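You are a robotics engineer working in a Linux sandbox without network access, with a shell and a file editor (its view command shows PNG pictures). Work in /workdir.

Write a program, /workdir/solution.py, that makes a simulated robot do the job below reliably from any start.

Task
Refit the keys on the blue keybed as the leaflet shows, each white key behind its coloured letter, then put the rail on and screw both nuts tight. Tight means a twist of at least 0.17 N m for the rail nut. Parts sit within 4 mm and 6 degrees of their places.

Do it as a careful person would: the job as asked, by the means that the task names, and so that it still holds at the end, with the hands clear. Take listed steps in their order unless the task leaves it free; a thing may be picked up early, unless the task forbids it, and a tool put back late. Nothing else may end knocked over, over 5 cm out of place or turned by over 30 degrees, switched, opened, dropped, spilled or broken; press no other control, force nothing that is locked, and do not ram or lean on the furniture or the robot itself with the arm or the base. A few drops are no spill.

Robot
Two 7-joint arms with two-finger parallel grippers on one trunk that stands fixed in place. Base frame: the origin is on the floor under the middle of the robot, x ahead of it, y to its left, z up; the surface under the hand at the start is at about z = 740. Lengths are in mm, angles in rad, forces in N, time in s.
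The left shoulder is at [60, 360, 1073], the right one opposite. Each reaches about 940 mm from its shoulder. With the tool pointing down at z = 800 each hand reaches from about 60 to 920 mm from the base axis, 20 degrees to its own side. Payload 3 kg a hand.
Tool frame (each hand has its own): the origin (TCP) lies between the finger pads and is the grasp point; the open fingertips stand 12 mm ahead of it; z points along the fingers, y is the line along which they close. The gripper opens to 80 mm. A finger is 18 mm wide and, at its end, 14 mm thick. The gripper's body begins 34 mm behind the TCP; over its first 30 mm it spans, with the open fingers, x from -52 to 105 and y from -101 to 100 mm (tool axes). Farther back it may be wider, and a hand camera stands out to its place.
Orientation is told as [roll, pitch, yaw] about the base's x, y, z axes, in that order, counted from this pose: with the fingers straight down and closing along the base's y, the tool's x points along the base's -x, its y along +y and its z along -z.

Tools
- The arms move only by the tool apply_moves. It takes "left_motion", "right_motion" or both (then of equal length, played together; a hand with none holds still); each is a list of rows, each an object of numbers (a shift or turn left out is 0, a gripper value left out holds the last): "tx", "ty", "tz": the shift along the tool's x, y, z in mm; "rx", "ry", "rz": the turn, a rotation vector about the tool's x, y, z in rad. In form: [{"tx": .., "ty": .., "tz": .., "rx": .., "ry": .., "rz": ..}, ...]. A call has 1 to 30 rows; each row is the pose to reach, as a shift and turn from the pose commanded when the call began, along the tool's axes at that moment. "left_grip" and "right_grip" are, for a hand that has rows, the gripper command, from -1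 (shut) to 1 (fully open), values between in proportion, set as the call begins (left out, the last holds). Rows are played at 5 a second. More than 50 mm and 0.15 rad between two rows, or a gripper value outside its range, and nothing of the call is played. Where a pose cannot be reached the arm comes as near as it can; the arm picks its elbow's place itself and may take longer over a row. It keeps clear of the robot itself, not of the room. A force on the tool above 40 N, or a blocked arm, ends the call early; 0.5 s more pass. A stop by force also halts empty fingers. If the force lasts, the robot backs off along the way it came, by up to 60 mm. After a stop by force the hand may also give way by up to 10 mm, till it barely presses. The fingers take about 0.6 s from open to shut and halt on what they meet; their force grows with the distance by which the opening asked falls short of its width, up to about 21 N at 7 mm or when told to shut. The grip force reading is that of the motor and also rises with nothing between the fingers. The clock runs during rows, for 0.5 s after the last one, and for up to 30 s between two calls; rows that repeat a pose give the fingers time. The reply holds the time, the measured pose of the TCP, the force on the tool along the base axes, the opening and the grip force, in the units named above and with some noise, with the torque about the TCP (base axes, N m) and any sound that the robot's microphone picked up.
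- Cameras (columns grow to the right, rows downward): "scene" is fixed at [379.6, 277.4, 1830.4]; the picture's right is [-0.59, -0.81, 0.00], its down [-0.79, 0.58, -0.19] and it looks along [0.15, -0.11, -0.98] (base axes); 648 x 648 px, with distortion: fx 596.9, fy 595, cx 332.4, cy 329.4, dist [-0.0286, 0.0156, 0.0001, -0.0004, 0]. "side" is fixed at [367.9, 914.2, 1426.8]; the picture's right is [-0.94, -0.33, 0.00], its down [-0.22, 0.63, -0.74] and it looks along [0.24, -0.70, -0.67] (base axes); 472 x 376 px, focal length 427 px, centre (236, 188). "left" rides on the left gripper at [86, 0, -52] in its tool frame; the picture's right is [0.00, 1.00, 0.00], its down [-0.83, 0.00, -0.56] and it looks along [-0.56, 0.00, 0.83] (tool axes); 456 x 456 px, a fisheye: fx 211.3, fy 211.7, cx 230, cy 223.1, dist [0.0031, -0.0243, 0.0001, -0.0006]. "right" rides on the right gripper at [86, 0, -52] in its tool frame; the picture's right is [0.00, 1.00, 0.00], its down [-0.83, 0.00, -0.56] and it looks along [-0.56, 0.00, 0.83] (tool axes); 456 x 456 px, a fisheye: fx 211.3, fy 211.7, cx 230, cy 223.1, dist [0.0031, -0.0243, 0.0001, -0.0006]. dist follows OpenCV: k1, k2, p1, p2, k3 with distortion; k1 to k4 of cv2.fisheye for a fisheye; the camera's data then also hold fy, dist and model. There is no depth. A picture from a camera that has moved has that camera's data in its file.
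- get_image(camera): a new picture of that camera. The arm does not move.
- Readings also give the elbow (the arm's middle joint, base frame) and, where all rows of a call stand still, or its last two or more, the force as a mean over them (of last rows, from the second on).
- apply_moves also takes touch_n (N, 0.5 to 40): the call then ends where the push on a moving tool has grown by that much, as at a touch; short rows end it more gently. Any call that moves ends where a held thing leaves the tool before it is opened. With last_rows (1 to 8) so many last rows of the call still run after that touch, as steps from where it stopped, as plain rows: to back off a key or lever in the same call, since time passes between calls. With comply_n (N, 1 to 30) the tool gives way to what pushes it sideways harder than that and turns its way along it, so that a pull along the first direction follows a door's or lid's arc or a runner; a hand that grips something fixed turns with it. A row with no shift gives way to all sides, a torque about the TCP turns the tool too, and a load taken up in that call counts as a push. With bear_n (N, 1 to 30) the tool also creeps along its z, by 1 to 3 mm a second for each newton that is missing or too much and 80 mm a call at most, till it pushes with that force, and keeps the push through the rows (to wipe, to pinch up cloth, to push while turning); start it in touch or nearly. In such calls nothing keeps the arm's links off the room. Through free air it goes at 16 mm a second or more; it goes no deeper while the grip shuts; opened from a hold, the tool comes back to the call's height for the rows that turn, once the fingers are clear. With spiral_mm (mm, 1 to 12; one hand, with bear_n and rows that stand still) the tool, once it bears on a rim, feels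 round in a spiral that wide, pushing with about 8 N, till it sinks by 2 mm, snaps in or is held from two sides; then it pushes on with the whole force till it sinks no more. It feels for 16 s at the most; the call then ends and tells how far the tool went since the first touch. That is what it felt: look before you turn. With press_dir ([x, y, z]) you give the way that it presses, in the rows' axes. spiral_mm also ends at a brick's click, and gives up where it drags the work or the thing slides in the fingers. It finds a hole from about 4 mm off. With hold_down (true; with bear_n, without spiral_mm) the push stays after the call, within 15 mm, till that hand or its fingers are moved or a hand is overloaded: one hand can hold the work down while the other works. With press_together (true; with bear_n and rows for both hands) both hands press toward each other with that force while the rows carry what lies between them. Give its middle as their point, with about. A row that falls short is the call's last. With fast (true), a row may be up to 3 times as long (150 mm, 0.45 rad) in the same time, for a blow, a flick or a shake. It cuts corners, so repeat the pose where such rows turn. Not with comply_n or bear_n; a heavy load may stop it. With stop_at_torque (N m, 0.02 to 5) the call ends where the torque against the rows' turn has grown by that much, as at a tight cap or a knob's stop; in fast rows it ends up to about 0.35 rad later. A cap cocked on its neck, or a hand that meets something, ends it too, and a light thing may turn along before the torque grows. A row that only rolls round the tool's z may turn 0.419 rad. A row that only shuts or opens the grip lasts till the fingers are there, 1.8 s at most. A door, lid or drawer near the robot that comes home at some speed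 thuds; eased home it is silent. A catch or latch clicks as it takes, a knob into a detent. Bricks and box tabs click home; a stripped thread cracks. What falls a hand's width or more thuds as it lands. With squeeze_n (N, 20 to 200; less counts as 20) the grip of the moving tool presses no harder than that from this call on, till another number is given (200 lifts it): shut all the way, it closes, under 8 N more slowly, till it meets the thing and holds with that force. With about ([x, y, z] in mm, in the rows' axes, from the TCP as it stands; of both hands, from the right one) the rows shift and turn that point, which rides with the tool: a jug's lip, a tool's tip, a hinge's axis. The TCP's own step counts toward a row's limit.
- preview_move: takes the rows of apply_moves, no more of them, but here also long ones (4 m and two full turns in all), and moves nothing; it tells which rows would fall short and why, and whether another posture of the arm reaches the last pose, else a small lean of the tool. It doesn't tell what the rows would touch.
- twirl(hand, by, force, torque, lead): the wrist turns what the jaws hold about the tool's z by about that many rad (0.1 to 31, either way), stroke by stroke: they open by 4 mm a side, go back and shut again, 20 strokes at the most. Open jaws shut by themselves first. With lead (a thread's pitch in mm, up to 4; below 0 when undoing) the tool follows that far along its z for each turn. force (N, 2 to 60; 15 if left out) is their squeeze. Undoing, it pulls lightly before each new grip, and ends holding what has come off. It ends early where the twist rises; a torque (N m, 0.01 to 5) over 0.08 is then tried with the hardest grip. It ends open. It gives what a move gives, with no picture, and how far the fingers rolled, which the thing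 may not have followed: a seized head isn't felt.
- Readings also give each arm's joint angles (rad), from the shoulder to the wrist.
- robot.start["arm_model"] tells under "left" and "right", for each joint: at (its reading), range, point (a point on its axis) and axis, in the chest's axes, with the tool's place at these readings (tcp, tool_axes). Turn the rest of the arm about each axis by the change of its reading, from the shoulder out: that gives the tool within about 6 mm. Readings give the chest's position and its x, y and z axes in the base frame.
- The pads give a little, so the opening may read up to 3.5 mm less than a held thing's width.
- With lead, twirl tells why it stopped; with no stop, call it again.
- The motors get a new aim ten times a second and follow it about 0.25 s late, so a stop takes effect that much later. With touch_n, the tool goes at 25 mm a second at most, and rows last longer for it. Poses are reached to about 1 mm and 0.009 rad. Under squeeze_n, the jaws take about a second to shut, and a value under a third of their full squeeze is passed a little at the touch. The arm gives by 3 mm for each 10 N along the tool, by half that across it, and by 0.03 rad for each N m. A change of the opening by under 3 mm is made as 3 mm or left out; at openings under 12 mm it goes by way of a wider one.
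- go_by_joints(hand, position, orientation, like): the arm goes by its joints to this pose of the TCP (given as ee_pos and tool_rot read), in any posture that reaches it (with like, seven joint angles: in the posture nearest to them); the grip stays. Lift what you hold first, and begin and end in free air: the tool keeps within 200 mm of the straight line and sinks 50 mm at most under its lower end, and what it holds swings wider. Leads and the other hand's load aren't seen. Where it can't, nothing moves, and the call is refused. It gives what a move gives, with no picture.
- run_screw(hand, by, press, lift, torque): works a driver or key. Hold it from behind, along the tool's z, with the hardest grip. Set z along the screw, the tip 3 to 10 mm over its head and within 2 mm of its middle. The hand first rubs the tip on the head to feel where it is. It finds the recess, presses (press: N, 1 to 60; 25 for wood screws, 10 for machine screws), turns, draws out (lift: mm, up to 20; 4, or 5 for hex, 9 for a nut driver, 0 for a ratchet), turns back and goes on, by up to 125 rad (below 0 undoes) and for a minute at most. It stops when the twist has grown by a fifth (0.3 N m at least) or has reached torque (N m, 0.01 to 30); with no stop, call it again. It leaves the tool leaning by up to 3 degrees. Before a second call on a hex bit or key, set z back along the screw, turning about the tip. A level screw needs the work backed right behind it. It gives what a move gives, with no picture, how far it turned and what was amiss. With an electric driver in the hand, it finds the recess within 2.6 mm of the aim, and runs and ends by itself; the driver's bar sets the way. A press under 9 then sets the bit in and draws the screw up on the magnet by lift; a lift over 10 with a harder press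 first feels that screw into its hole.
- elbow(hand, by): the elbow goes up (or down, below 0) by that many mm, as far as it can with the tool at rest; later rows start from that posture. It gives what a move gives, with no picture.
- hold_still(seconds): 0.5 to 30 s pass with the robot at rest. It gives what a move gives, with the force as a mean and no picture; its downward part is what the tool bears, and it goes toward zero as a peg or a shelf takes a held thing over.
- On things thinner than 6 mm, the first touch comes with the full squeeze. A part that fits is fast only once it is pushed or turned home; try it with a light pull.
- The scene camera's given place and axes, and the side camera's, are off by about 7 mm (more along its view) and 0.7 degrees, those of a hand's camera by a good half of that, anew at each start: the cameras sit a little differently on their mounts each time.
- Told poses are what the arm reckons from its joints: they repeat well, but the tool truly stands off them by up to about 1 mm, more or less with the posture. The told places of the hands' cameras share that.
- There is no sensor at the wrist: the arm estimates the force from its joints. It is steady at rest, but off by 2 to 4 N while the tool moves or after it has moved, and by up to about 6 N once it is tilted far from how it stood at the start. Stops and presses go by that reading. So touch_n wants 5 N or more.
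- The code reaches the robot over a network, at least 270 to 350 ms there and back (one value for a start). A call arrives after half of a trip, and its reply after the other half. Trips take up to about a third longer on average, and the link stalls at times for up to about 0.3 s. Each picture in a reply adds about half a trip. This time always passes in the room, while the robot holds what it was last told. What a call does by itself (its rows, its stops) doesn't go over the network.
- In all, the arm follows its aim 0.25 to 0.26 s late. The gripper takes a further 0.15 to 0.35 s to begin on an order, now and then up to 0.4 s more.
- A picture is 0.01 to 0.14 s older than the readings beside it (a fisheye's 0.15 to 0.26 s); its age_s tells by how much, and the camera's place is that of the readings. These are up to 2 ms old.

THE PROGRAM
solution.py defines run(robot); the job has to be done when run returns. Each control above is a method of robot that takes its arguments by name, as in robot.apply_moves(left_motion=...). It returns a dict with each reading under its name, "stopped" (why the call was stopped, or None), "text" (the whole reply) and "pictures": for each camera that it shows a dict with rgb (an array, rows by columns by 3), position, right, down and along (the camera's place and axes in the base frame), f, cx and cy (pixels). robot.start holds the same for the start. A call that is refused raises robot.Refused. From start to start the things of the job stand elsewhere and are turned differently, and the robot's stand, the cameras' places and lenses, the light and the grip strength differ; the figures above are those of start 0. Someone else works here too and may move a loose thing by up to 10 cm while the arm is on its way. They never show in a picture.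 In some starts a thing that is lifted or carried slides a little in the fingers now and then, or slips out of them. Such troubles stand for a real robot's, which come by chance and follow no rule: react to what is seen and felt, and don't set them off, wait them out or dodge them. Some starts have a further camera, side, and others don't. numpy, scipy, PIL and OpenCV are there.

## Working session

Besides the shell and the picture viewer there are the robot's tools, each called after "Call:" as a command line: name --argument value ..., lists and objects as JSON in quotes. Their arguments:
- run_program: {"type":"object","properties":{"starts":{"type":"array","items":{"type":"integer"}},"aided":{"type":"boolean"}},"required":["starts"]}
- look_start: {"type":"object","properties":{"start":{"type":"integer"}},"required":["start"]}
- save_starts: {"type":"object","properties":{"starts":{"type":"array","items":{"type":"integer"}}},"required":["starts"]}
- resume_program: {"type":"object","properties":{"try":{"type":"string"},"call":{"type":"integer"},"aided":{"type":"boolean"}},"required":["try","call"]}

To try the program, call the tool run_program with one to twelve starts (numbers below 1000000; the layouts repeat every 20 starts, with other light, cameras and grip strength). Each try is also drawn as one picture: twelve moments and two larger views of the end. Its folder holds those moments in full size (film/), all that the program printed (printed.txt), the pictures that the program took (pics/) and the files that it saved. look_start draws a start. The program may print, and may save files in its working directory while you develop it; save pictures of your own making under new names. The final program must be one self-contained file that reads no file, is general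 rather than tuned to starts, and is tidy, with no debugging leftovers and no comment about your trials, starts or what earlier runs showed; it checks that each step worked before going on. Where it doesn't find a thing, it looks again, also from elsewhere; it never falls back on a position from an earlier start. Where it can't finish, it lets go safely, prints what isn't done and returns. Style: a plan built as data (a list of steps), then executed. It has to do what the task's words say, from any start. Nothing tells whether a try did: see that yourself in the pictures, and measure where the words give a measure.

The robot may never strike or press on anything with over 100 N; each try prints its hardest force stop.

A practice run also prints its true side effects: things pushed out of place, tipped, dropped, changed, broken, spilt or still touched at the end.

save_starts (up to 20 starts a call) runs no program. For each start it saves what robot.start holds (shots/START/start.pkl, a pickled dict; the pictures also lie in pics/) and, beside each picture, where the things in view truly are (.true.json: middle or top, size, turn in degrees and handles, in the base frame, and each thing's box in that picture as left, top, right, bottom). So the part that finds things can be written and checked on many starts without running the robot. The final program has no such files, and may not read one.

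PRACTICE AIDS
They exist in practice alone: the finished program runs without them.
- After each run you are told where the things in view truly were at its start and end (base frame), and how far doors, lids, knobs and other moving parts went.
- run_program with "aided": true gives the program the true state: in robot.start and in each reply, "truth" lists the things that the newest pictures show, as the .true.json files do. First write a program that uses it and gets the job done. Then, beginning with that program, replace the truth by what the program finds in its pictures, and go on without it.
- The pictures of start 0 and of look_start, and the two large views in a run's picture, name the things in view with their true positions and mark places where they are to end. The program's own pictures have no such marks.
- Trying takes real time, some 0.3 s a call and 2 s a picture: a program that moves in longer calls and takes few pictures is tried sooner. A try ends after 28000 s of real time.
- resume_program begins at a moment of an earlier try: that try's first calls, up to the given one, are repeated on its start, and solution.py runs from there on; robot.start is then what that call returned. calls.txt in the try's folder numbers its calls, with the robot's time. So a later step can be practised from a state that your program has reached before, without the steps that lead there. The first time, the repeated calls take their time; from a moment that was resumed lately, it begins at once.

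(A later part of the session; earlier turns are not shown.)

Call:
run_program --starts '[6]'

```text
start 6: the program ran to its end; ended at 957 s after 511 calls; force stops 0; side effects: none; picture: runs/008_start6/film.png
truly, at the start (base frame, mm): blue keybed middle [626.0, 61.0, 781.0], turned -90.0 degrees; red dot key middle [570.0, -227.0, 759.0], turned -90.0 degrees; black key middle [596.0, 421.0, 764.0], turned -90.0 degrees; orange dot key middle [570.0, 374.0, 759.0], turned -90.0 degrees; black key middle [596.0, -180.0, 764.0], turned -90.0 degrees; yellow dot key middle [570.0, 233.0, 759.0], turned -90.0 degrees; green dot key middle [570.0, -367.0, 759.0], turned -90.0 degrees; black key middle [596.0, 280.0, 764.0], turned -90.0 degrees; teal dot key middle [570.0, 468.0, 759.0], turned -90.0 degrees; black key middle [596.0, -321.0, 764.0], turned -90.0 degrees; blue dot key middle [570.0, -133.0, 759.0], turned -90.0 degrees; black key middle [730.0, -194.0, 764.0], turned 0.0 degrees; purple dot key middle [570.0, -274.0, 759.0], turned -90.0 degrees; pink dot key middle [570.0, 327.0, 759.0], turned -90.0 degrees; key rail middle [730.0, 350.0, 763.0], turned -90.0 degrees; rail nut middle [730.0, -310.0, 756.0], turned -90.0 degrees
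truly, at the end (base frame, mm): blue keybed middle [626.0, 62.0, 781.0], turned -89.0 degrees; red dot key middle [632.0, 144.0, 777.0], turned -90.0 degrees; black key middle [659.0, 107.0, 782.0], turned -89.0 degrees; orange dot key middle [632.0, 120.0, 777.0], turned -89.0 degrees; black key middle [658.0, 65.0, 782.0], turned -89.0 degrees; yellow dot key middle [633.0, 97.0, 777.0], turned -90.0 degrees; green dot key middle [632.0, 74.0, 777.0], turned -90.0 degrees; black key middle [658.0, 135.0, 782.0], turned -89.0 degrees; teal dot key middle [633.0, 50.0, 777.0], turned -89.0 degrees; black key middle [659.0, 39.0, 782.0], turned -90.0 degrees; blue dot key middle [634.0, 27.0, 777.0], turned -89.0 degrees; black key middle [661.0, 12.0, 782.0], turned -89.0 degrees; purple dot key middle [633.0, 4.0, 777.0], turned -90.0 degrees; pink dot key middle [634.0, -21.0, 777.0], turned -89.0 degrees; key rail middle [730.0, 350.0, 763.0], turned -90.0 degrees; rail nut middle [730.0, -310.0, 756.0], turned -90.0 degrees
9
  held [ 0.139 -1.925  0.572  0.001  0.001 -0.   ] 0.7 bed [-0.132 -0.172  0.071 -0.     0.    -0.   ] 0.84
  down: rise 11.2 left 0.6 miss [0.3 1.5 1.1] F [-0.4, -0.5, 1.6]
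  seated True 0.68 [-1.664 -3.224  7.111 -0.065 -0.029 -0.031] miss [ 4.3  3.6 11.4] bed 0.82
fit the black key A sharp: the part does not sit on its seat
fit the black key A sharp 1 554
  look again [657.299  12.253 778.285]
found black [(408, 11, 737, 0.34), (410, 14, 743, 0.32), (799, -61, 737, 0.17), (806, -60, 732, 0.13)]
  look again None
found black [(715, 294, 741, 0.15), (710, 297, 739, 0.14), (845, -40, 749, 0.28), (866, -42, 759, 0.56), (296, -99, 736, 0.19), (307, -100, 734, 0.18), (710, 397, 737, 0.25), (708, 393, 740, 0.2)]
  relay at [ 652.166 -143.109  747.981] 1.57
fit the black key A sharp: the right arm cannot reach its aim
fit the black key A sharp 2 640
  look again [865.562 -42.165 759.476]
found black []
  look again None
found black [(708, 292, 738, 0.2), (717, 295, 741, 0.25), (856, -36, 740, 0.25), (868, -41, 758, 0.6), (291, -99, 738, 0.21), (297, -99, 735, 0.18), (709, 395, 736, 0.24), (710, 392, 738, 0.22)]
  relay at [ 653.617 -142.854  748.16 ] 1.57
fit the black key A sharp: the right arm cannot reach its aim
fit the black key A sharp 3 726
  look again [868.227 -41.167 757.569]
found black []
  look again None
found black [(710, 291, 734, 0.08), (718, 296, 736, 0.21), (296, -99, 735, 0.17), (299, -99, 733, 0.26), (870, -37, 756, 0.55), (868, -40, 757, 0.6), (804, -98, 739, 0.27), (810, -100, 754, 0.6)]
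  relay at [ 653.413 -142.312  748.044] 1.57
fit the black key A sharp: the right arm cannot reach its aim
fit the black key A sharp 4 811
  look again [867.727 -40.44  757.393]
found black []
  look again None
found black [(709, 292, 737, 0.23), (710, 297, 738, 0.18), (858, -35, 750, 0.38), (850, -41, 755, 0.37), (295, -100, 735, 0.15), (296, -99, 735, 0.25), (707, 396, 739, 0.19), (708, 394, 740, 0.22)]
fit the black key A sharp: the part is not to be seen
fit the black key A sharp 5 866
  look again None
found black [(707, 290, 739, 0.25), (710, 298, 738, 0.23), (848, -40, 746, 0.28), (865, -43, 760, 0.56), (303, -100, 737, 0.15), (293, -99, 736, 0.26), (707, 394, 741, 0.18), (708, 405, 740, 0.17)]
  relay at [ 651.846 -143.821  748.042] 1.57
fit the black key A sharp: the right arm cannot reach its aim
Not done: fit the black key A sharp; put the rail on; put the left nut on; put the right nut on; screw the left nut tight; screw the right nut tight
```

```bash
cd /workdir; cut -c1-210 runs/008_start6/printed.txt | head -105; ls runs/008_start6/pics | tail -3; cat runs/008_start6/pics/$(ls runs/008_start6/pics | tail -2 | head -1)
```

```text
find the keybed and the parts 0 0
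bed [625.7  60.6 738. ] 0.8
found white [(569, -226, 748, 0.98), (561, -259, 748, 0.58), (557, -186, 747, 0.56), (423, -225, 748, 0.63)]
found white [(569, 373, 746, 0.92), (541, 373, 746, 0.31), (540, -276, 748, 0.21), (541, -365, 747, 0.25)]
found white [(569, 232, 747, 0.92), (502, 303, 743, 0.48), (551, 281, 747, 0.49), (423, 233, 749, 0.58)]
found white [(569, -368, 748, 0.99), (555, -287, 747, 0.24), (668, 228, 747, 0.26)]
found white [(569, 468, 746, 0.97), (486, 396, 745, 0.55), (423, 469, 745, 0.64), (513, 397, 747, 0.5)]
found white [(569, -133, 748, 0.98), (488, -205, 748, 0.54), (511, -203, 746, 0.51), (557, -172, 748, 0.58)]
found white [(569, -273, 748, 0.99), (563, -243, 749, 0.56), (558, -311, 748, 0.56), (569, 326, 746, 0.29)]
found white [(569, 326, 746, 0.93), (510, 396, 742, 0.49), (569, -274, 748, 0.36), (524, 394, 745, 0.51)]
found black [(596, 279, 747, 0.64), (596, 279, 747, 0.86), (595, -180, 747, 0.61), (595, -180, 748, 0.87), (596, 420, 746, 0.59), (596, 421, 746, 0.93), (595, -321, 747, 0.63), (595, -321, 747, 0.94), (714, 288
found rail [(730, 350, 755, 0.84), (402, -407, 744, 0.37), (402, 506, 741, 0.31), (399, -519, 750, 0.03)]
found nut [(729, -311, 746, 0.68), (734, -373, 747, 0.62), (890, 515, 744, 0.0)]
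survey [625.8  60.5 738.5] -1.563 [array([ 1.437, -1.84 ,  0.84 , -0.007,  0.   ,  0.   ]), array([-1.051,  2.073,  3.071,  0.001, -0.002, -0.01 ])] missing []
have the keybed within reach 0 56
fit the white key C 0 56
  pick left moved [ 0.462 -0.497 -0.744 -0.001  0.     0.001] match 0.97 hold [  4.7  -14.   -23.5    0.     0.    -1.57] spare 36
  held [-0.066  0.756 -0.063  0.005  0.001 -0.001] 0.93 bed [-0.331  0.281 -0.125 -0.     0.     0.001] 0.86
  held [ 0.028 -0.168 -0.493 -0.002  0.001 -0.003] 0.88 bed [ 0.05  -0.146  0.145 -0.001  0.    -0.   ] 0.85
  down: rise 9.3 left 0.4 miss [0.4 0.4 0.7] F [1.7, -1.0, -0.2]
  seated True 0.97 [-0.072 -0.514 -0.079  0.006 -0.006  0.003] miss [0.4 0.7 0.7] bed 0.83
fit the white key D 0 112
  pick left moved [-0.181  0.46   0.145  0.001 -0.    -0.001] match 0.97 hold [  0.    10.   -23.5    0.     0.    -1.57] spare 210
  held [ 0.026  0.173 -0.063 -0.     0.    -0.004] 0.91 bed [-0.349  0.047  0.007 -0.    -0.     0.001] 0.82
  held [0.211 0.375 0.168 0.003 0.002 0.001] 0.94 bed [ 0.133  0.051 -0.104  0.    -0.    -0.001] 0.86
  down: rise 10.0 left 0.4 miss [0.3 0.2 1. ] F [-1.1, 0.4, -1.3]
  seated True 0.96 [ 0.044 -0.179 -0.01   0.006 -0.004  0.003] miss [0.3 0.3 0.6] bed 0.83
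fit the white key E 0 139
  pick left moved [ 0.133  0.236 -0.536  0.    -0.    -0.001] match 0.97 hold [ -4.7   10.   -23.5    0.     0.    -1.57] spare 183
  held [ 0.211 -0.016  0.408  0.001  0.001 -0.003] 0.9 bed [-0.023  0.215  0.132 -0.001 -0.     0.001] 0.82
  held [ 0.294 -0.1   -0.391 -0.     0.002 -0.001] 0.9 bed [ 0.246  0.127 -0.108 -0.     0.     0.   ] 0.85
  down: rise 10.6 left 0.6 miss [0.7 0.2 1.2] F [-0.9, -0.6, -1.7]
  seated True 0.97 [-0.059  0.507 -0.117  0.005 -0.01  -0.005] miss [0.7 0.6 0.7] bed 0.8
fit the white key F 0 164
  pick right moved [-0.364  0.232 -0.017 -0.001 -0.     0.001] match 0.97 hold [  5.04  10.   -23.5    0.     0.    -1.57] spare 207
  held [-1.023  0.306  0.463  0.004 -0.007  0.001] 0.89 bed [-0.74   0.083  0.646 -0.001 -0.    -0.001] 0.75
  held [ 0.368 -0.254 -0.226 -0.001  0.003  0.   ] 0.92 bed [ 0.101  0.033 -0.094 -0.001 -0.     0.   ] 0.78
  down: rise 10.3 left 0.3 miss [0.6 0.7 0.4] F [1.2, -1.0, 1.8]
  seated True 0.97 [ 0.173 -0.302 -0.384  0.009 -0.014 -0.008] miss [0.9 0.6 1.4] bed 0.84
fit the white key G 0 195
  pick left moved [0.005 0.463 0.416 0.001 0.    0.   ] match 0.97 hold [  1.68  10.   -23.5    0.     0.    -1.57] spare 229
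  held [-0.006  0.143  0.079  0.001  0.    -0.002] 0.84 bed [ 0.383  0.225 -0.549  0.001  0.001  0.002] 0.8
  held [-0.383 -0.017 -0.209  0.001 -0.003 -0.001] 0.9 bed [-0.361 -0.04   0.028  0.     0.001  0.001] 0.83
  down: rise 10.3 left 0.6 miss [0.6 0.3 0.7] F [-0.8, -0.7, -2.2]
  seated True 0.96 [0.015 0.477 0.046 0.007 0.003 0.003] miss [0.3 0.5 0.7] bed 0.85
fit the white key A 0 227
  pick left moved [ 0.564 -0.264 -0.261  0.     0.     0.   ] match 0.97 hold [ -1.68  10.   -23.5    0.     0.    -1.57] spare 83
  held [ 0.253  0.703 -0.008  0.002  0.001 -0.005] 0.85 bed [-0.419  0.043 -0.053  0.    -0.     0.002] 0.85
  held [ 0.061  0.091 -0.318 -0.001  0.    -0.001] 0.89 bed [-0.644  0.27   0.222  0.     0.001  0.   ] 0.84
  down: rise 10.1 left 0.1 miss [1.  0.2 1. ] F [-1.3, -1.5, -2.4]
  seated True 0.96 [0.201 0.549 0.132 0.008 0.007 0.001] miss [0.4 0.6 0.9] bed 0.85
fit the white key B 0 252
  pick right moved [-0.123  0.259 -0.261  0.     0.     0.   ] match 0.97 hold [ -5.04  10.   -23.5    0.     0.    -1.57] spare 224
  held [-0.872  0.046  0.736  0.003 -0.008  0.002] 0.9 bed [-0.998  0.007  1.173 -0.001 -0.001 -0.001] 0.73
  held [ 0.138  0.132  0.029  0.001  0.    -0.001] 0.93 bed [ 0.113  0.121  0.303 -0.001 -0.     0.   ] 0.75
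  down: rise 10.3 left 1.1 miss [0.2 1.  0.9] F [-0.8, -0.3, 1.8]
  seated True 0.97 [ 0.001 -0.702 -0.006  0.01   0.009 -0.003] miss [0.4 0.9 1. ] bed 0.83
fit the white key high C 0 284
  pick left moved [-0.356  0.524 -0.119 -0.    -0.    -0.   ] match 0.97 hold [  0.    10.   -23.5    0.     0.    -1.57] spare 201
  held [-0.242 -0.226  0.016  0.001 -0.002 -0.002] 0.88 bed [ 0.387 -0.082 -0.189  0.     0.     0.001] 0.76
  STOP left [643.8 -20.1 808.5] stopped in row 2 (left hand): the force on the tool changed by as much as was asked; the commanded pose now lies on the row's line, as far along as the tool got [0.5, -0.7, -2.7]
  held [0.286 0.153 0.368 0.004 0.002 0.001] 0.87 bed [ 0.294  0.031  0.162 -0.     0.     0.001] 0.79
  down: rise 9.8 left 9.5 miss [ 0.2  0.3 10.4] F [0.5, -0.7, -2.7]
  held [-0.324  0.209 -0.386  0.    -0.002 -0.   ] 0.86 bed [-0.292  0.173 -0.356  0.    -0.    -0.   ] 0.8
  held [-0.27  -0.057 -0.116 -0.    -0.002 -0.001] 0.88 bed [-0.012 -0.033  0.006  0.    -0.    -0.001] 0.77
  held [-0.059 -0.067  0.153 -0.    -0.     0.001] 0.88 bed [-0.079 -0.006  0.317 -0.     0.     0.002] 0.75
  down: rise 9.7 left 0.8 miss [0.6 0.3 0.5] F [-0.8, -0.7, -1.8]
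  seated True 0.95 [ 0.346 -0.248  0.188  0.009  0.018  0.001] miss [0.7 0.4 1.2] bed 0.85
fit the black key C sharp 0 325
  pick left moved [-0.354 -0.189 -0.123 -0.001  0.001 -0.   ] match 0.73 hold [  0.     3.   -34.1    0.     0.    -1.57] spare 193
  held [ 0.325  0.911  0.314  0.006  0.002 -0.001] 0.66 bed [ 0.247 -0.307  0.086  0.     0.001 -0.003] 0.85
  held [-0.179 -0.185 -0.329 -0.004 -0.002  0.001] 0.7 bed [0.087 0.099 0.007 0.    0.001 0.   ] 0.86
  held [ 0.469 -0.227  0.721 -0.003  0.002  0.002] 0.68 bed [-0.245  0.185  0.247 -0.001  0.001  0.   ] 0.87
  down: rise 10.3 left 1.0 miss [0.5 0.3 0.5] F [1.3, 0.9, -2.9]
  seated True 0.68 [-0.421 -0.647  1.009 -0.006 -0.004  0.003] miss [0.7 0.7 1.4] bed 0.87
fit the black key D sharp 0 355
  pick left moved [ 0.143  0.163  0.289  0.     0.002 -0.003] match 0.77 hold [  0.     3.   -34.1    0.     0.    -1.57] spare 219
  held [ 0.173 -0.124  0.241  0.007  0.001 -0.003] 0.7 bed [-0.269 -0.103  0.12  -0.    -0.    -0.   ] 0.87
  held [-0.159 -0.659  0.566  0.009 -0.003 -0.001] 0.64 bed [-0.269 -0.161 -0.233  0.     0.003 -0.001] 0.85
  down: rise 10.8 left 1.0 miss [0.9 0.1 1.6] F [0.0, -0.5, -2.0]
  seated True 0.65 [-0.153 -0.893  1.382  0.003  0.005  0.001] miss [0.2 1.  1.6] bed 0.85
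fit the black key F sharp 0 383
  pick left moved [ 0.6   -0.485 -0.211 -0.001  0.001  0.   ] match 0.83 hold [  0.     3.   -34.1    0.     0.    -1.57] spare 38
  held [-0.254  1.074 -0.026  0.005 -0.003  0.001] 0.74 bed [-0.055 -0.23  -0.013 -0.001 -0.001  0.   ] 0.84
  held [-0.553 -0.013  0.117  0.    -0.006 -0.001] 0.57 bed [-0.185 -0.032  0.278 -0.001 -0.    -0.   ] 0.83
  down: rise 9.6 left 0.8 miss [0.6 0.3 1.1] F [-0.8, -0.9, -2.1]
  seated True 0.7 [-0.282  0.77   0.078 -0.008 -0.     0.002] miss [0.4 1.  0.6] bed 0.83
fit the black key G sharp 0 409
  pick right moved [-0.223  0.171 -0.081 -0.001  0.001  0.001] match 0.77 hold [  0.     3.   -34.1    0.     0.    -1.57] spare 215
  held [-0.226 -4.006  0.049  0.049  0.003 -0.004] 0.7 bed [-0.702  0.027  0.603 -0.001 -0.001 -0.001] 0.81
  held [-0.001  3.365  0.531 -0.039 -0.002  0.001] 0.75 bed [ 0.094 -0.189  0.093 -0.    -0.     0.001] 0.84
  held [-0.043  0.907 -0.097 -0.004 -0.002  0.001] 0.69 bed [-0.027  0.228 -0.065 -0.    -0.     0.   ] 0.82
  held [-0.175 10.757 -3.807 -0.026  0.003  0.001] 0.64 bed [ 0.149  0.32  -0.014 -0.     0.    -0.001] 0.83
  down: rise 10.1 left 0.3 miss [ 0.6 11.   5.2] F [-1.1, -2.2, 1.7]
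  held [ 0.079 -5.154  1.597  0.018  0.001 -0.003] 0.63 bed [-0.208 -0.537 -0.049 -0.    -0.     0.001] 0.81
  held [-0.139 -0.395  0.114  0.003 -0.001 -0.001] 0.71 bed [ 0.096  0.201  0.05   0.001 -0.     0.   ] 0.81
  STOP right [657.7  38.3 819.4] stopped in row 2 (right hand): the force on the tool changed by as much as was asked; the commanded pose now lies on the row's line, as far along as the tool got [0.2, -1.2, 2.7
  held [-0.061  0.344 -0.663 -0.005 -0.001  0.001] 0.67 bed [ 0.001  0.125  0.006 -0.     0.    -0.   ] 0.77
  down: rise 8.1 left 9.7 miss [0.5 1.2 9.2] F [0.2, -1.2, 2.7]
  held [ 0.493 -0.05   0.028 -0.006  0.001 -0.001] 0.71 bed [ 0.141  0.11  -0.233  0.    -0.     0.   ] 0.82
  held [ 0.342 -0.488 -0.046  0.004  0.001  0.   ] 0.69 bed [ 0.382 -0.429  0.065  0.    -0.    -0.   ] 0.8
  STOP right [657.   39.  819.6] stopped in row 3 (right hand): the force on the tool changed by as much as was asked; the commanded pose now lies on the row's line, as far along as the tool got [0.3, 0.1, 2.1]
  held [-0.549  0.286  0.156 -0.01  -0.005  0.   ] 0.68 bed [-0.418  0.307  0.078 -0.     0.    -0.   ] 0.76
  down: rise 7.5 left 9.9 miss [ 0.7  0.7 10.7] F [0.3, 0.1, 2.1]
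  held [-0.126 -0.401  0.65  -0.004 -0.001  0.002] 0.69 bed [-0.092 -0.062 -0.013  0.     0.     0.001] 0.83
548_left.png
551_left.json
551_left.png
{"position": [584.1, -14.1, 1000.7], "right": [-0.0066, 1.0, 0.0004], "down": [0.8221, 0.0052, 0.5693], "along": [0.5693, 0.0041, -0.8221], "f": 211.3, "cx": 230.0, "cy": 223.1, "fy": 211.7, "dist": [0.0031, -0.0243, 0.0001, -0.0006], "model": "fisheye", "age_s": 0.181}
```

```bash
cd /workdir && wc -l src/*.py && cat src/a_head.py src/b_shapes.py
```

```text
   49 src/a_head.py
  197 src/b_shapes.py
  268 src/c_vision.py
  112 src/d_bench.py
  185 src/e_arm.py
  412 src/f_job.py
 1223 total
"""Refit an octave of keys on the keybed, put the rail on and screw both nuts tight.

Every part is a small model of convex bodies. It is found in the pictures by its colours, and its
pose is then fitted to the edges that the hand cameras see. Lengths are in mm, angles in rad.
"""
import functools
import itertools
from collections import namedtuple

import cv2
import numpy as np
from scipy import ndimage
from scipy.spatial import ConvexHull
from scipy.spatial.transform import Rotation


# ---------------------------------------------------------------- poses

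def pose(x=0.0, y=0.0, z=0.0, rx=0.0, ry=0.0, rz=0.0):
    """A 4 x 4 pose from a shift and a rotation vector."""
    matrix = np.eye(4)
    matrix[:3, :3] = cv2.Rodrigues(np.array([rx, ry, rz], float))[0]
    matrix[:3, 3] = x, y, z
    return matrix


def offset(start, end):
    """Shift and rotation vector that lead from one pose to another, along the axes of the first."""
    step = np.linalg.inv(start) @ end
    return np.r_[step[:3, 3], Rotation.from_matrix(step[:3, :3]).as_rotvec()]


def carry(matrix, points):
    return np.asarray(points, float) @ matrix[:3, :3].T + matrix[:3, 3]


def heading(matrix):
    """The turn of a pose about the vertical, read from its y axis."""
    return np.arctan2(-matrix[0, 1], matrix[1, 1])


def unit(vectors):
    return vectors / (np.linalg.norm(vectors, axis=-1, keepdims=True) + 1e-12)


def grid(*axes):
    return np.array(list(itertools.product(*axes)), float)


# ---------------------------------------------------------------- the parts' shapes

# A paint is a band of tints (log red / green, log green / blue) from its palest to its fullest look,
# with the band's half width and the least and most brightness.
PAINTS = {
    'white': ((0.00, 0.03), (0.06, 0.17), 0.09, 115, 999), 'black': ((0.04, 0.07), (0.00, 0.11), 0.11, 0, 125),
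    'bed': ((-0.12, -0.07), (-0.28, -0.28), 0.11, 15, 190), 'felt': ((0.50, 0.00), (1.20, 0.15), 0.22, 10, 160),
    'rail': ((0.27, 0.22), (0.36, 0.36), 0.14, 12, 135), 'brass': ((0.15, 0.88), (0.35, 1.90), 0.22, 12, 999),
    'mat': ((-0.13, 0.27), (-0.32, 0.45), 0.12, 25, 180), 'wood': ((0.20, 0.40), (0.32, 0.62), 0.11, 70, 999),
    'red': ((0.50, 0.14), (1.40, 0.30), 0.15, 30, 190), 'orange': ((0.29, 0.37), (0.80, 1.20), 0.11, 50, 999),
    'yellow': ((0.09, 0.45), (0.25, 1.50), 0.11, 60, 999), 'green': ((-0.13, 0.27), (-0.80, 0.85), 0.12, 30, 999),
    'teal': ((-0.22, 0.08), (-1.10, 0.08), 0.12, 35, 999), 'blue': ((-0.09, -0.09), (-0.60, -0.65), 0.12, 30, 999),
    'purple': ((0.14, -0.12), (0.45, -0.70), 0.12, 30, 999), 'pink': ((0.28, -0.01), (0.58, -0.14), 0.11, 95, 999),
    'hole': ((0.00, 0.00), (0.10, 0.30), 0.60, 0, 150),
}


class Body:
    """A convex body of one paint. Cameras find it by the rim of its top face or by its outline."""

    def __init__(self, corners, paint=None, seen_by=None):
        self.corners, self.paint, self.seen_by = np.array(corners, float), paint, seen_by
        hull = ConvexHull(self.corners)
        self.planes = np.unique(hull.equations.round(5), axis=0)
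        self.flat = np.ptp(self.corners[:, 2]) < 0.5
        rows = []
        for face, (triangle, neighbours) in enumerate(zip(hull.simplices, hull.neighbors)):
            for opposite, other in enumerate(neighbours):
                normals = hull.equations[[face, other], :3]
                start, end = self.corners[np.delete(triangle, opposite)]
                length = np.linalg.norm(end - start)
                if other > face and normals[0] @ normals[1] < 0.9999 and length > 1:
                    count = round(np.sqrt(length) / 1.25)
                    rows += [[start + (end - start) * (i + 0.5) / count, (end - start) / length, *normals]
                             for i in range(count)]
        self.edges = np.array(rows)  # point, direction and the normals of the two faces

    def distance(self, points):
        return (points @ self.planes[:, :3].T + self.planes[:, 3]).max(axis=-1)

    def hides(self, eye, points):
        """Which lines of sight from the eye to the points pass through the body."""
        near = self.planes[:, :3] @ eye + self.planes[:, 3] + 0.3
        far = points @ self.planes[:, :3].T + self.planes[:, 3] + 0.3
        cut = near / (near - far + 1e-9)
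        enter = np.where(near > 0, np.where(far < 0, cut, 2), 0).max(axis=1)
        leave = np.where((near <= 0) & (far > 0), cut, 1).min(axis=1)
        return enter < leave


def block(x, y, z, paint=None, seen_by=None):
    return Body(grid(x, y, z), paint, seen_by)


def disc(x, y, radius, z, paint=None, seen_by=None, sides=16):
    turns = np.arange(sides) * 2 * np.pi / sides
    return Body([(x + radius * np.cos(t), y + radius * np.sin(t), h) for t in turns for h in z], paint, seen_by)


def around(middle, size):
    return middle - size / 2, middle + size / 2


class Shape:
    """Bodies in a frame whose origin lies in the middle of the part's underside."""

    def __init__(self, kind, bodies):
        self.kind, self.bodies = kind, bodies
        self.sweep = {'nut': 0.01, 'rail': np.pi}.get(kind, 2 * np.pi)  # a further turn shows nothing new
        self.solid = [body for body in bodies if not body.flat]
        self.corners = np.vstack([body.corners for body in bodies])
        self.skin = np.vstack([np.vstack([body.corners, body.edges[:, 0]]) for body in self.solid])
        edges, owners = [], []
        for body in bodies:
            if body.seen_by:
                beyond = body.edges[:, 0] + 0.1 * (body.edges[:, 2] + body.edges[:, 3])
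                joined = np.zeros(len(beyond), bool)
                for other in self.solid:
                    if other is not body and other.paint == body.paint:
                        joined |= other.distance(beyond) < 0.15
                edges += list(body.edges[~joined])
                owners += [body] * int((~joined).sum())
        self.edges = np.array(edges)
        self.paints = np.array([body.paint for body in owners])
        self.by_top = np.array([body.seen_by == 'top' for body in owners])
        self.on_flat = np.array([body.flat for body in owners])


PIN_X = [-86.95 + 14.1 * i for i in range(5)] + [-16.79 + 13.43 * i for i in range(7)] + [82.25]
WHITE_NOTES = {'C': (0, 'red'), 'D': (2, 'orange'), 'E': (4, 'yellow'), 'F': (5, 'green'),
               'G': (7, 'teal'), 'A': (9, 'blue'), 'B': (11, 'purple'), 'high C': (12, 'pink')}
DOTS = [paint for _, paint in WHITE_NOTES.values()]
BLACK_NOTES = {'C sharp': 1, 'D sharp': 3, 'F sharp': 6, 'G sharp': 8, 'A sharp': 10}
LETTER_X = {note: (i - 3.5) * 23.5 for i, note in enumerate(WHITE_NOTES)}
STUD_X, STUD_Y, STUD_TOP, POST_TOP, KEY_REST = 108.0, 82.0, 83.0, 59.0, 27.0


def bed_shape():
    bodies = [block((-119.5, 119.5), (-107.5, 107.5), (6, 18.7), 'bed', 'top'),
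              block((-97, 97), (-80.1, -68.2), (19.6, 19.8), 'felt', 'top'),
              block((-97, 97), (87, 96.6), (18.7, 27), 'felt')]
    bodies += [disc(LETTER_X[note], -96.2, 8.2, (18.7, 18.8), paint, 'top', 12)
               for note, (_, paint) in WHITE_NOTES.items()]
    for i, x in enumerate(PIN_X):
        y = 9.8 if i in BLACK_NOTES.values() else -18.2
        bodies.append(block(around(x, 11), around(y, 9), (18.7, KEY_REST), 'felt', 'outline'))
    for x in (-STUD_X, STUD_X):
        bodies += [block(around(x, 20), around(STUD_Y, 40), (18.7, POST_TOP), 'bed', 'top'),
                   disc(x, STUD_Y, 3, (POST_TOP, STUD_TOP), sides=6)]
    return Shape('bed', bodies)


def white_shape(note):
    pin, paint = WHITE_NOTES[note]
    tail = PIN_X[pin] - LETTER_X[note]
    width = 22.5 if pin == 12 else 13.1 if pin < 5 else 12.4
    return Shape('white', [block(around(tail, width), (-40, 90), (0, 20), 'white', 'top'),
                           block(around(0, 22.5), (-90, -40), (0, 20), 'white', 'top'),
                           disc(0, -73, 8.1, (20, 20.1), paint, 'top'),
                           block(around(tail, 4), around(75, 7), (20, 20.1), 'hole', 'top')])


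def black_shape():
    front = np.vstack([grid((-6, 6), (-64, 23), (0, 20)), grid((-4.7, 4.7), (-57, 22.9), (30.6,))])
    return Shape('black', [Body(front, 'black', 'outline'), block((-6, 6), (23, 64), (0, 20), 'black', 'outline'),
                           block(around(0, 4), around(49, 7), (20, 20.1), 'hole', 'top')])


def rail_shape():
    return Shape('rail', [block((-16, 16), (-120, 120), (0, 12), 'rail', 'outline')]
                 + [disc(0, y, 3.8, (12, 12.1), 'hole', 'top', 12) for y in (-STUD_X, STUD_X)])


def nut_shape():
    return Shape('nut', [disc(0, 0, 12.3, (5.5, 14), 'brass', 'outline', 24), disc(0, 0, 7, (0, 5.5), sides=12),
                         disc(0, 0, 3.0, (14, 14.1), 'hole', 'top', 10)])


@functools.lru_cache
def finger_shape(opening):
    """Both fingers in the tool's frame."""
    bodies = []
    for side in (-1, 1):
        inner = opening / 2
        bodies += [block((-9, 9), side * (inner + np.array([0, 14])), (-10, 12)),
                   Body(np.vstack([grid((-10, 10), side * (inner + np.array([0, 15])), (-10,)),
                                   grid((-11, 11), side * (inner + np.array([4, 30])), (-26, -36))]))]
    return Shape('fingers', bodies)


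@functools.lru_cache
def hand_shape(opening):
    """Fingers, gripper body and camera in the tool's frame."""
    return Shape('hand', finger_shape(opening).bodies + [block((-52, 52), (-101, 101), (-90, -34)),
                                                         block((52, 105), (-35, 35), (-90, -34))])


class Thing:
    """A shape at a pose in the base frame. Parts that sit on the bed ride with it."""

    def __init__(self, shape, place):
        self.shape, self.place, self.riders, self.match = shape, place, [], 0.0

    def members(self):
        """Its own shape and those of its riders, each with its pose in the base frame."""
        return [(self.shape, self.place)] + [(shape, self.place @ seat) for shape, seat in self.riders]

    def skin(self):
        return np.vstack([carry(place, shape.skin) for shape, place in self.members()])

    def distance(self, points):
        return np.min([body.distance(carry(np.linalg.inv(place), points))
                       for shape, place in self.members() for body in shape.solid], axis=0)

    def gap(self, others):
        """The least room between this thing and the others, below zero where they overlap."""
        own, room = self.skin(), 30.0
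        for other in others:
            skin = other.skin()
            if (skin.min(axis=0) - own.max(axis=0)).max() < room > (own.min(axis=0) - skin.max(axis=0)).max():
                room = min(room, other.distance(own).min(), self.distance(skin).min())
        return room


BED, BLACK, RAIL, NUT = bed_shape(), black_shape(), rail_shape(), nut_shape()

# Each part's shape and its seat in the bed's frame: x runs up the scale, y to the back.
Part = namedtuple('Part', 'shape seat')
PARTS = {
    **{note: Part(white_shape(note), pose(LETTER_X[note], 6.8, KEY_REST)) for note in WHITE_NOTES},
    **{note: Part(BLACK, pose(PIN_X[pin], 32.8, KEY_REST)) for note, pin in BLACK_NOTES.items()},
    'rail': Part(RAIL, pose(0, STUD_Y, POST_TOP, rz=np.pi / 2)),
    'left nut': Part(NUT, pose(-STUD_X, STUD_Y, POST_TOP + 12)),
    'right nut': Part(NUT, pose(STUD_X, STUD_Y, POST_TOP + 12)),
}
```

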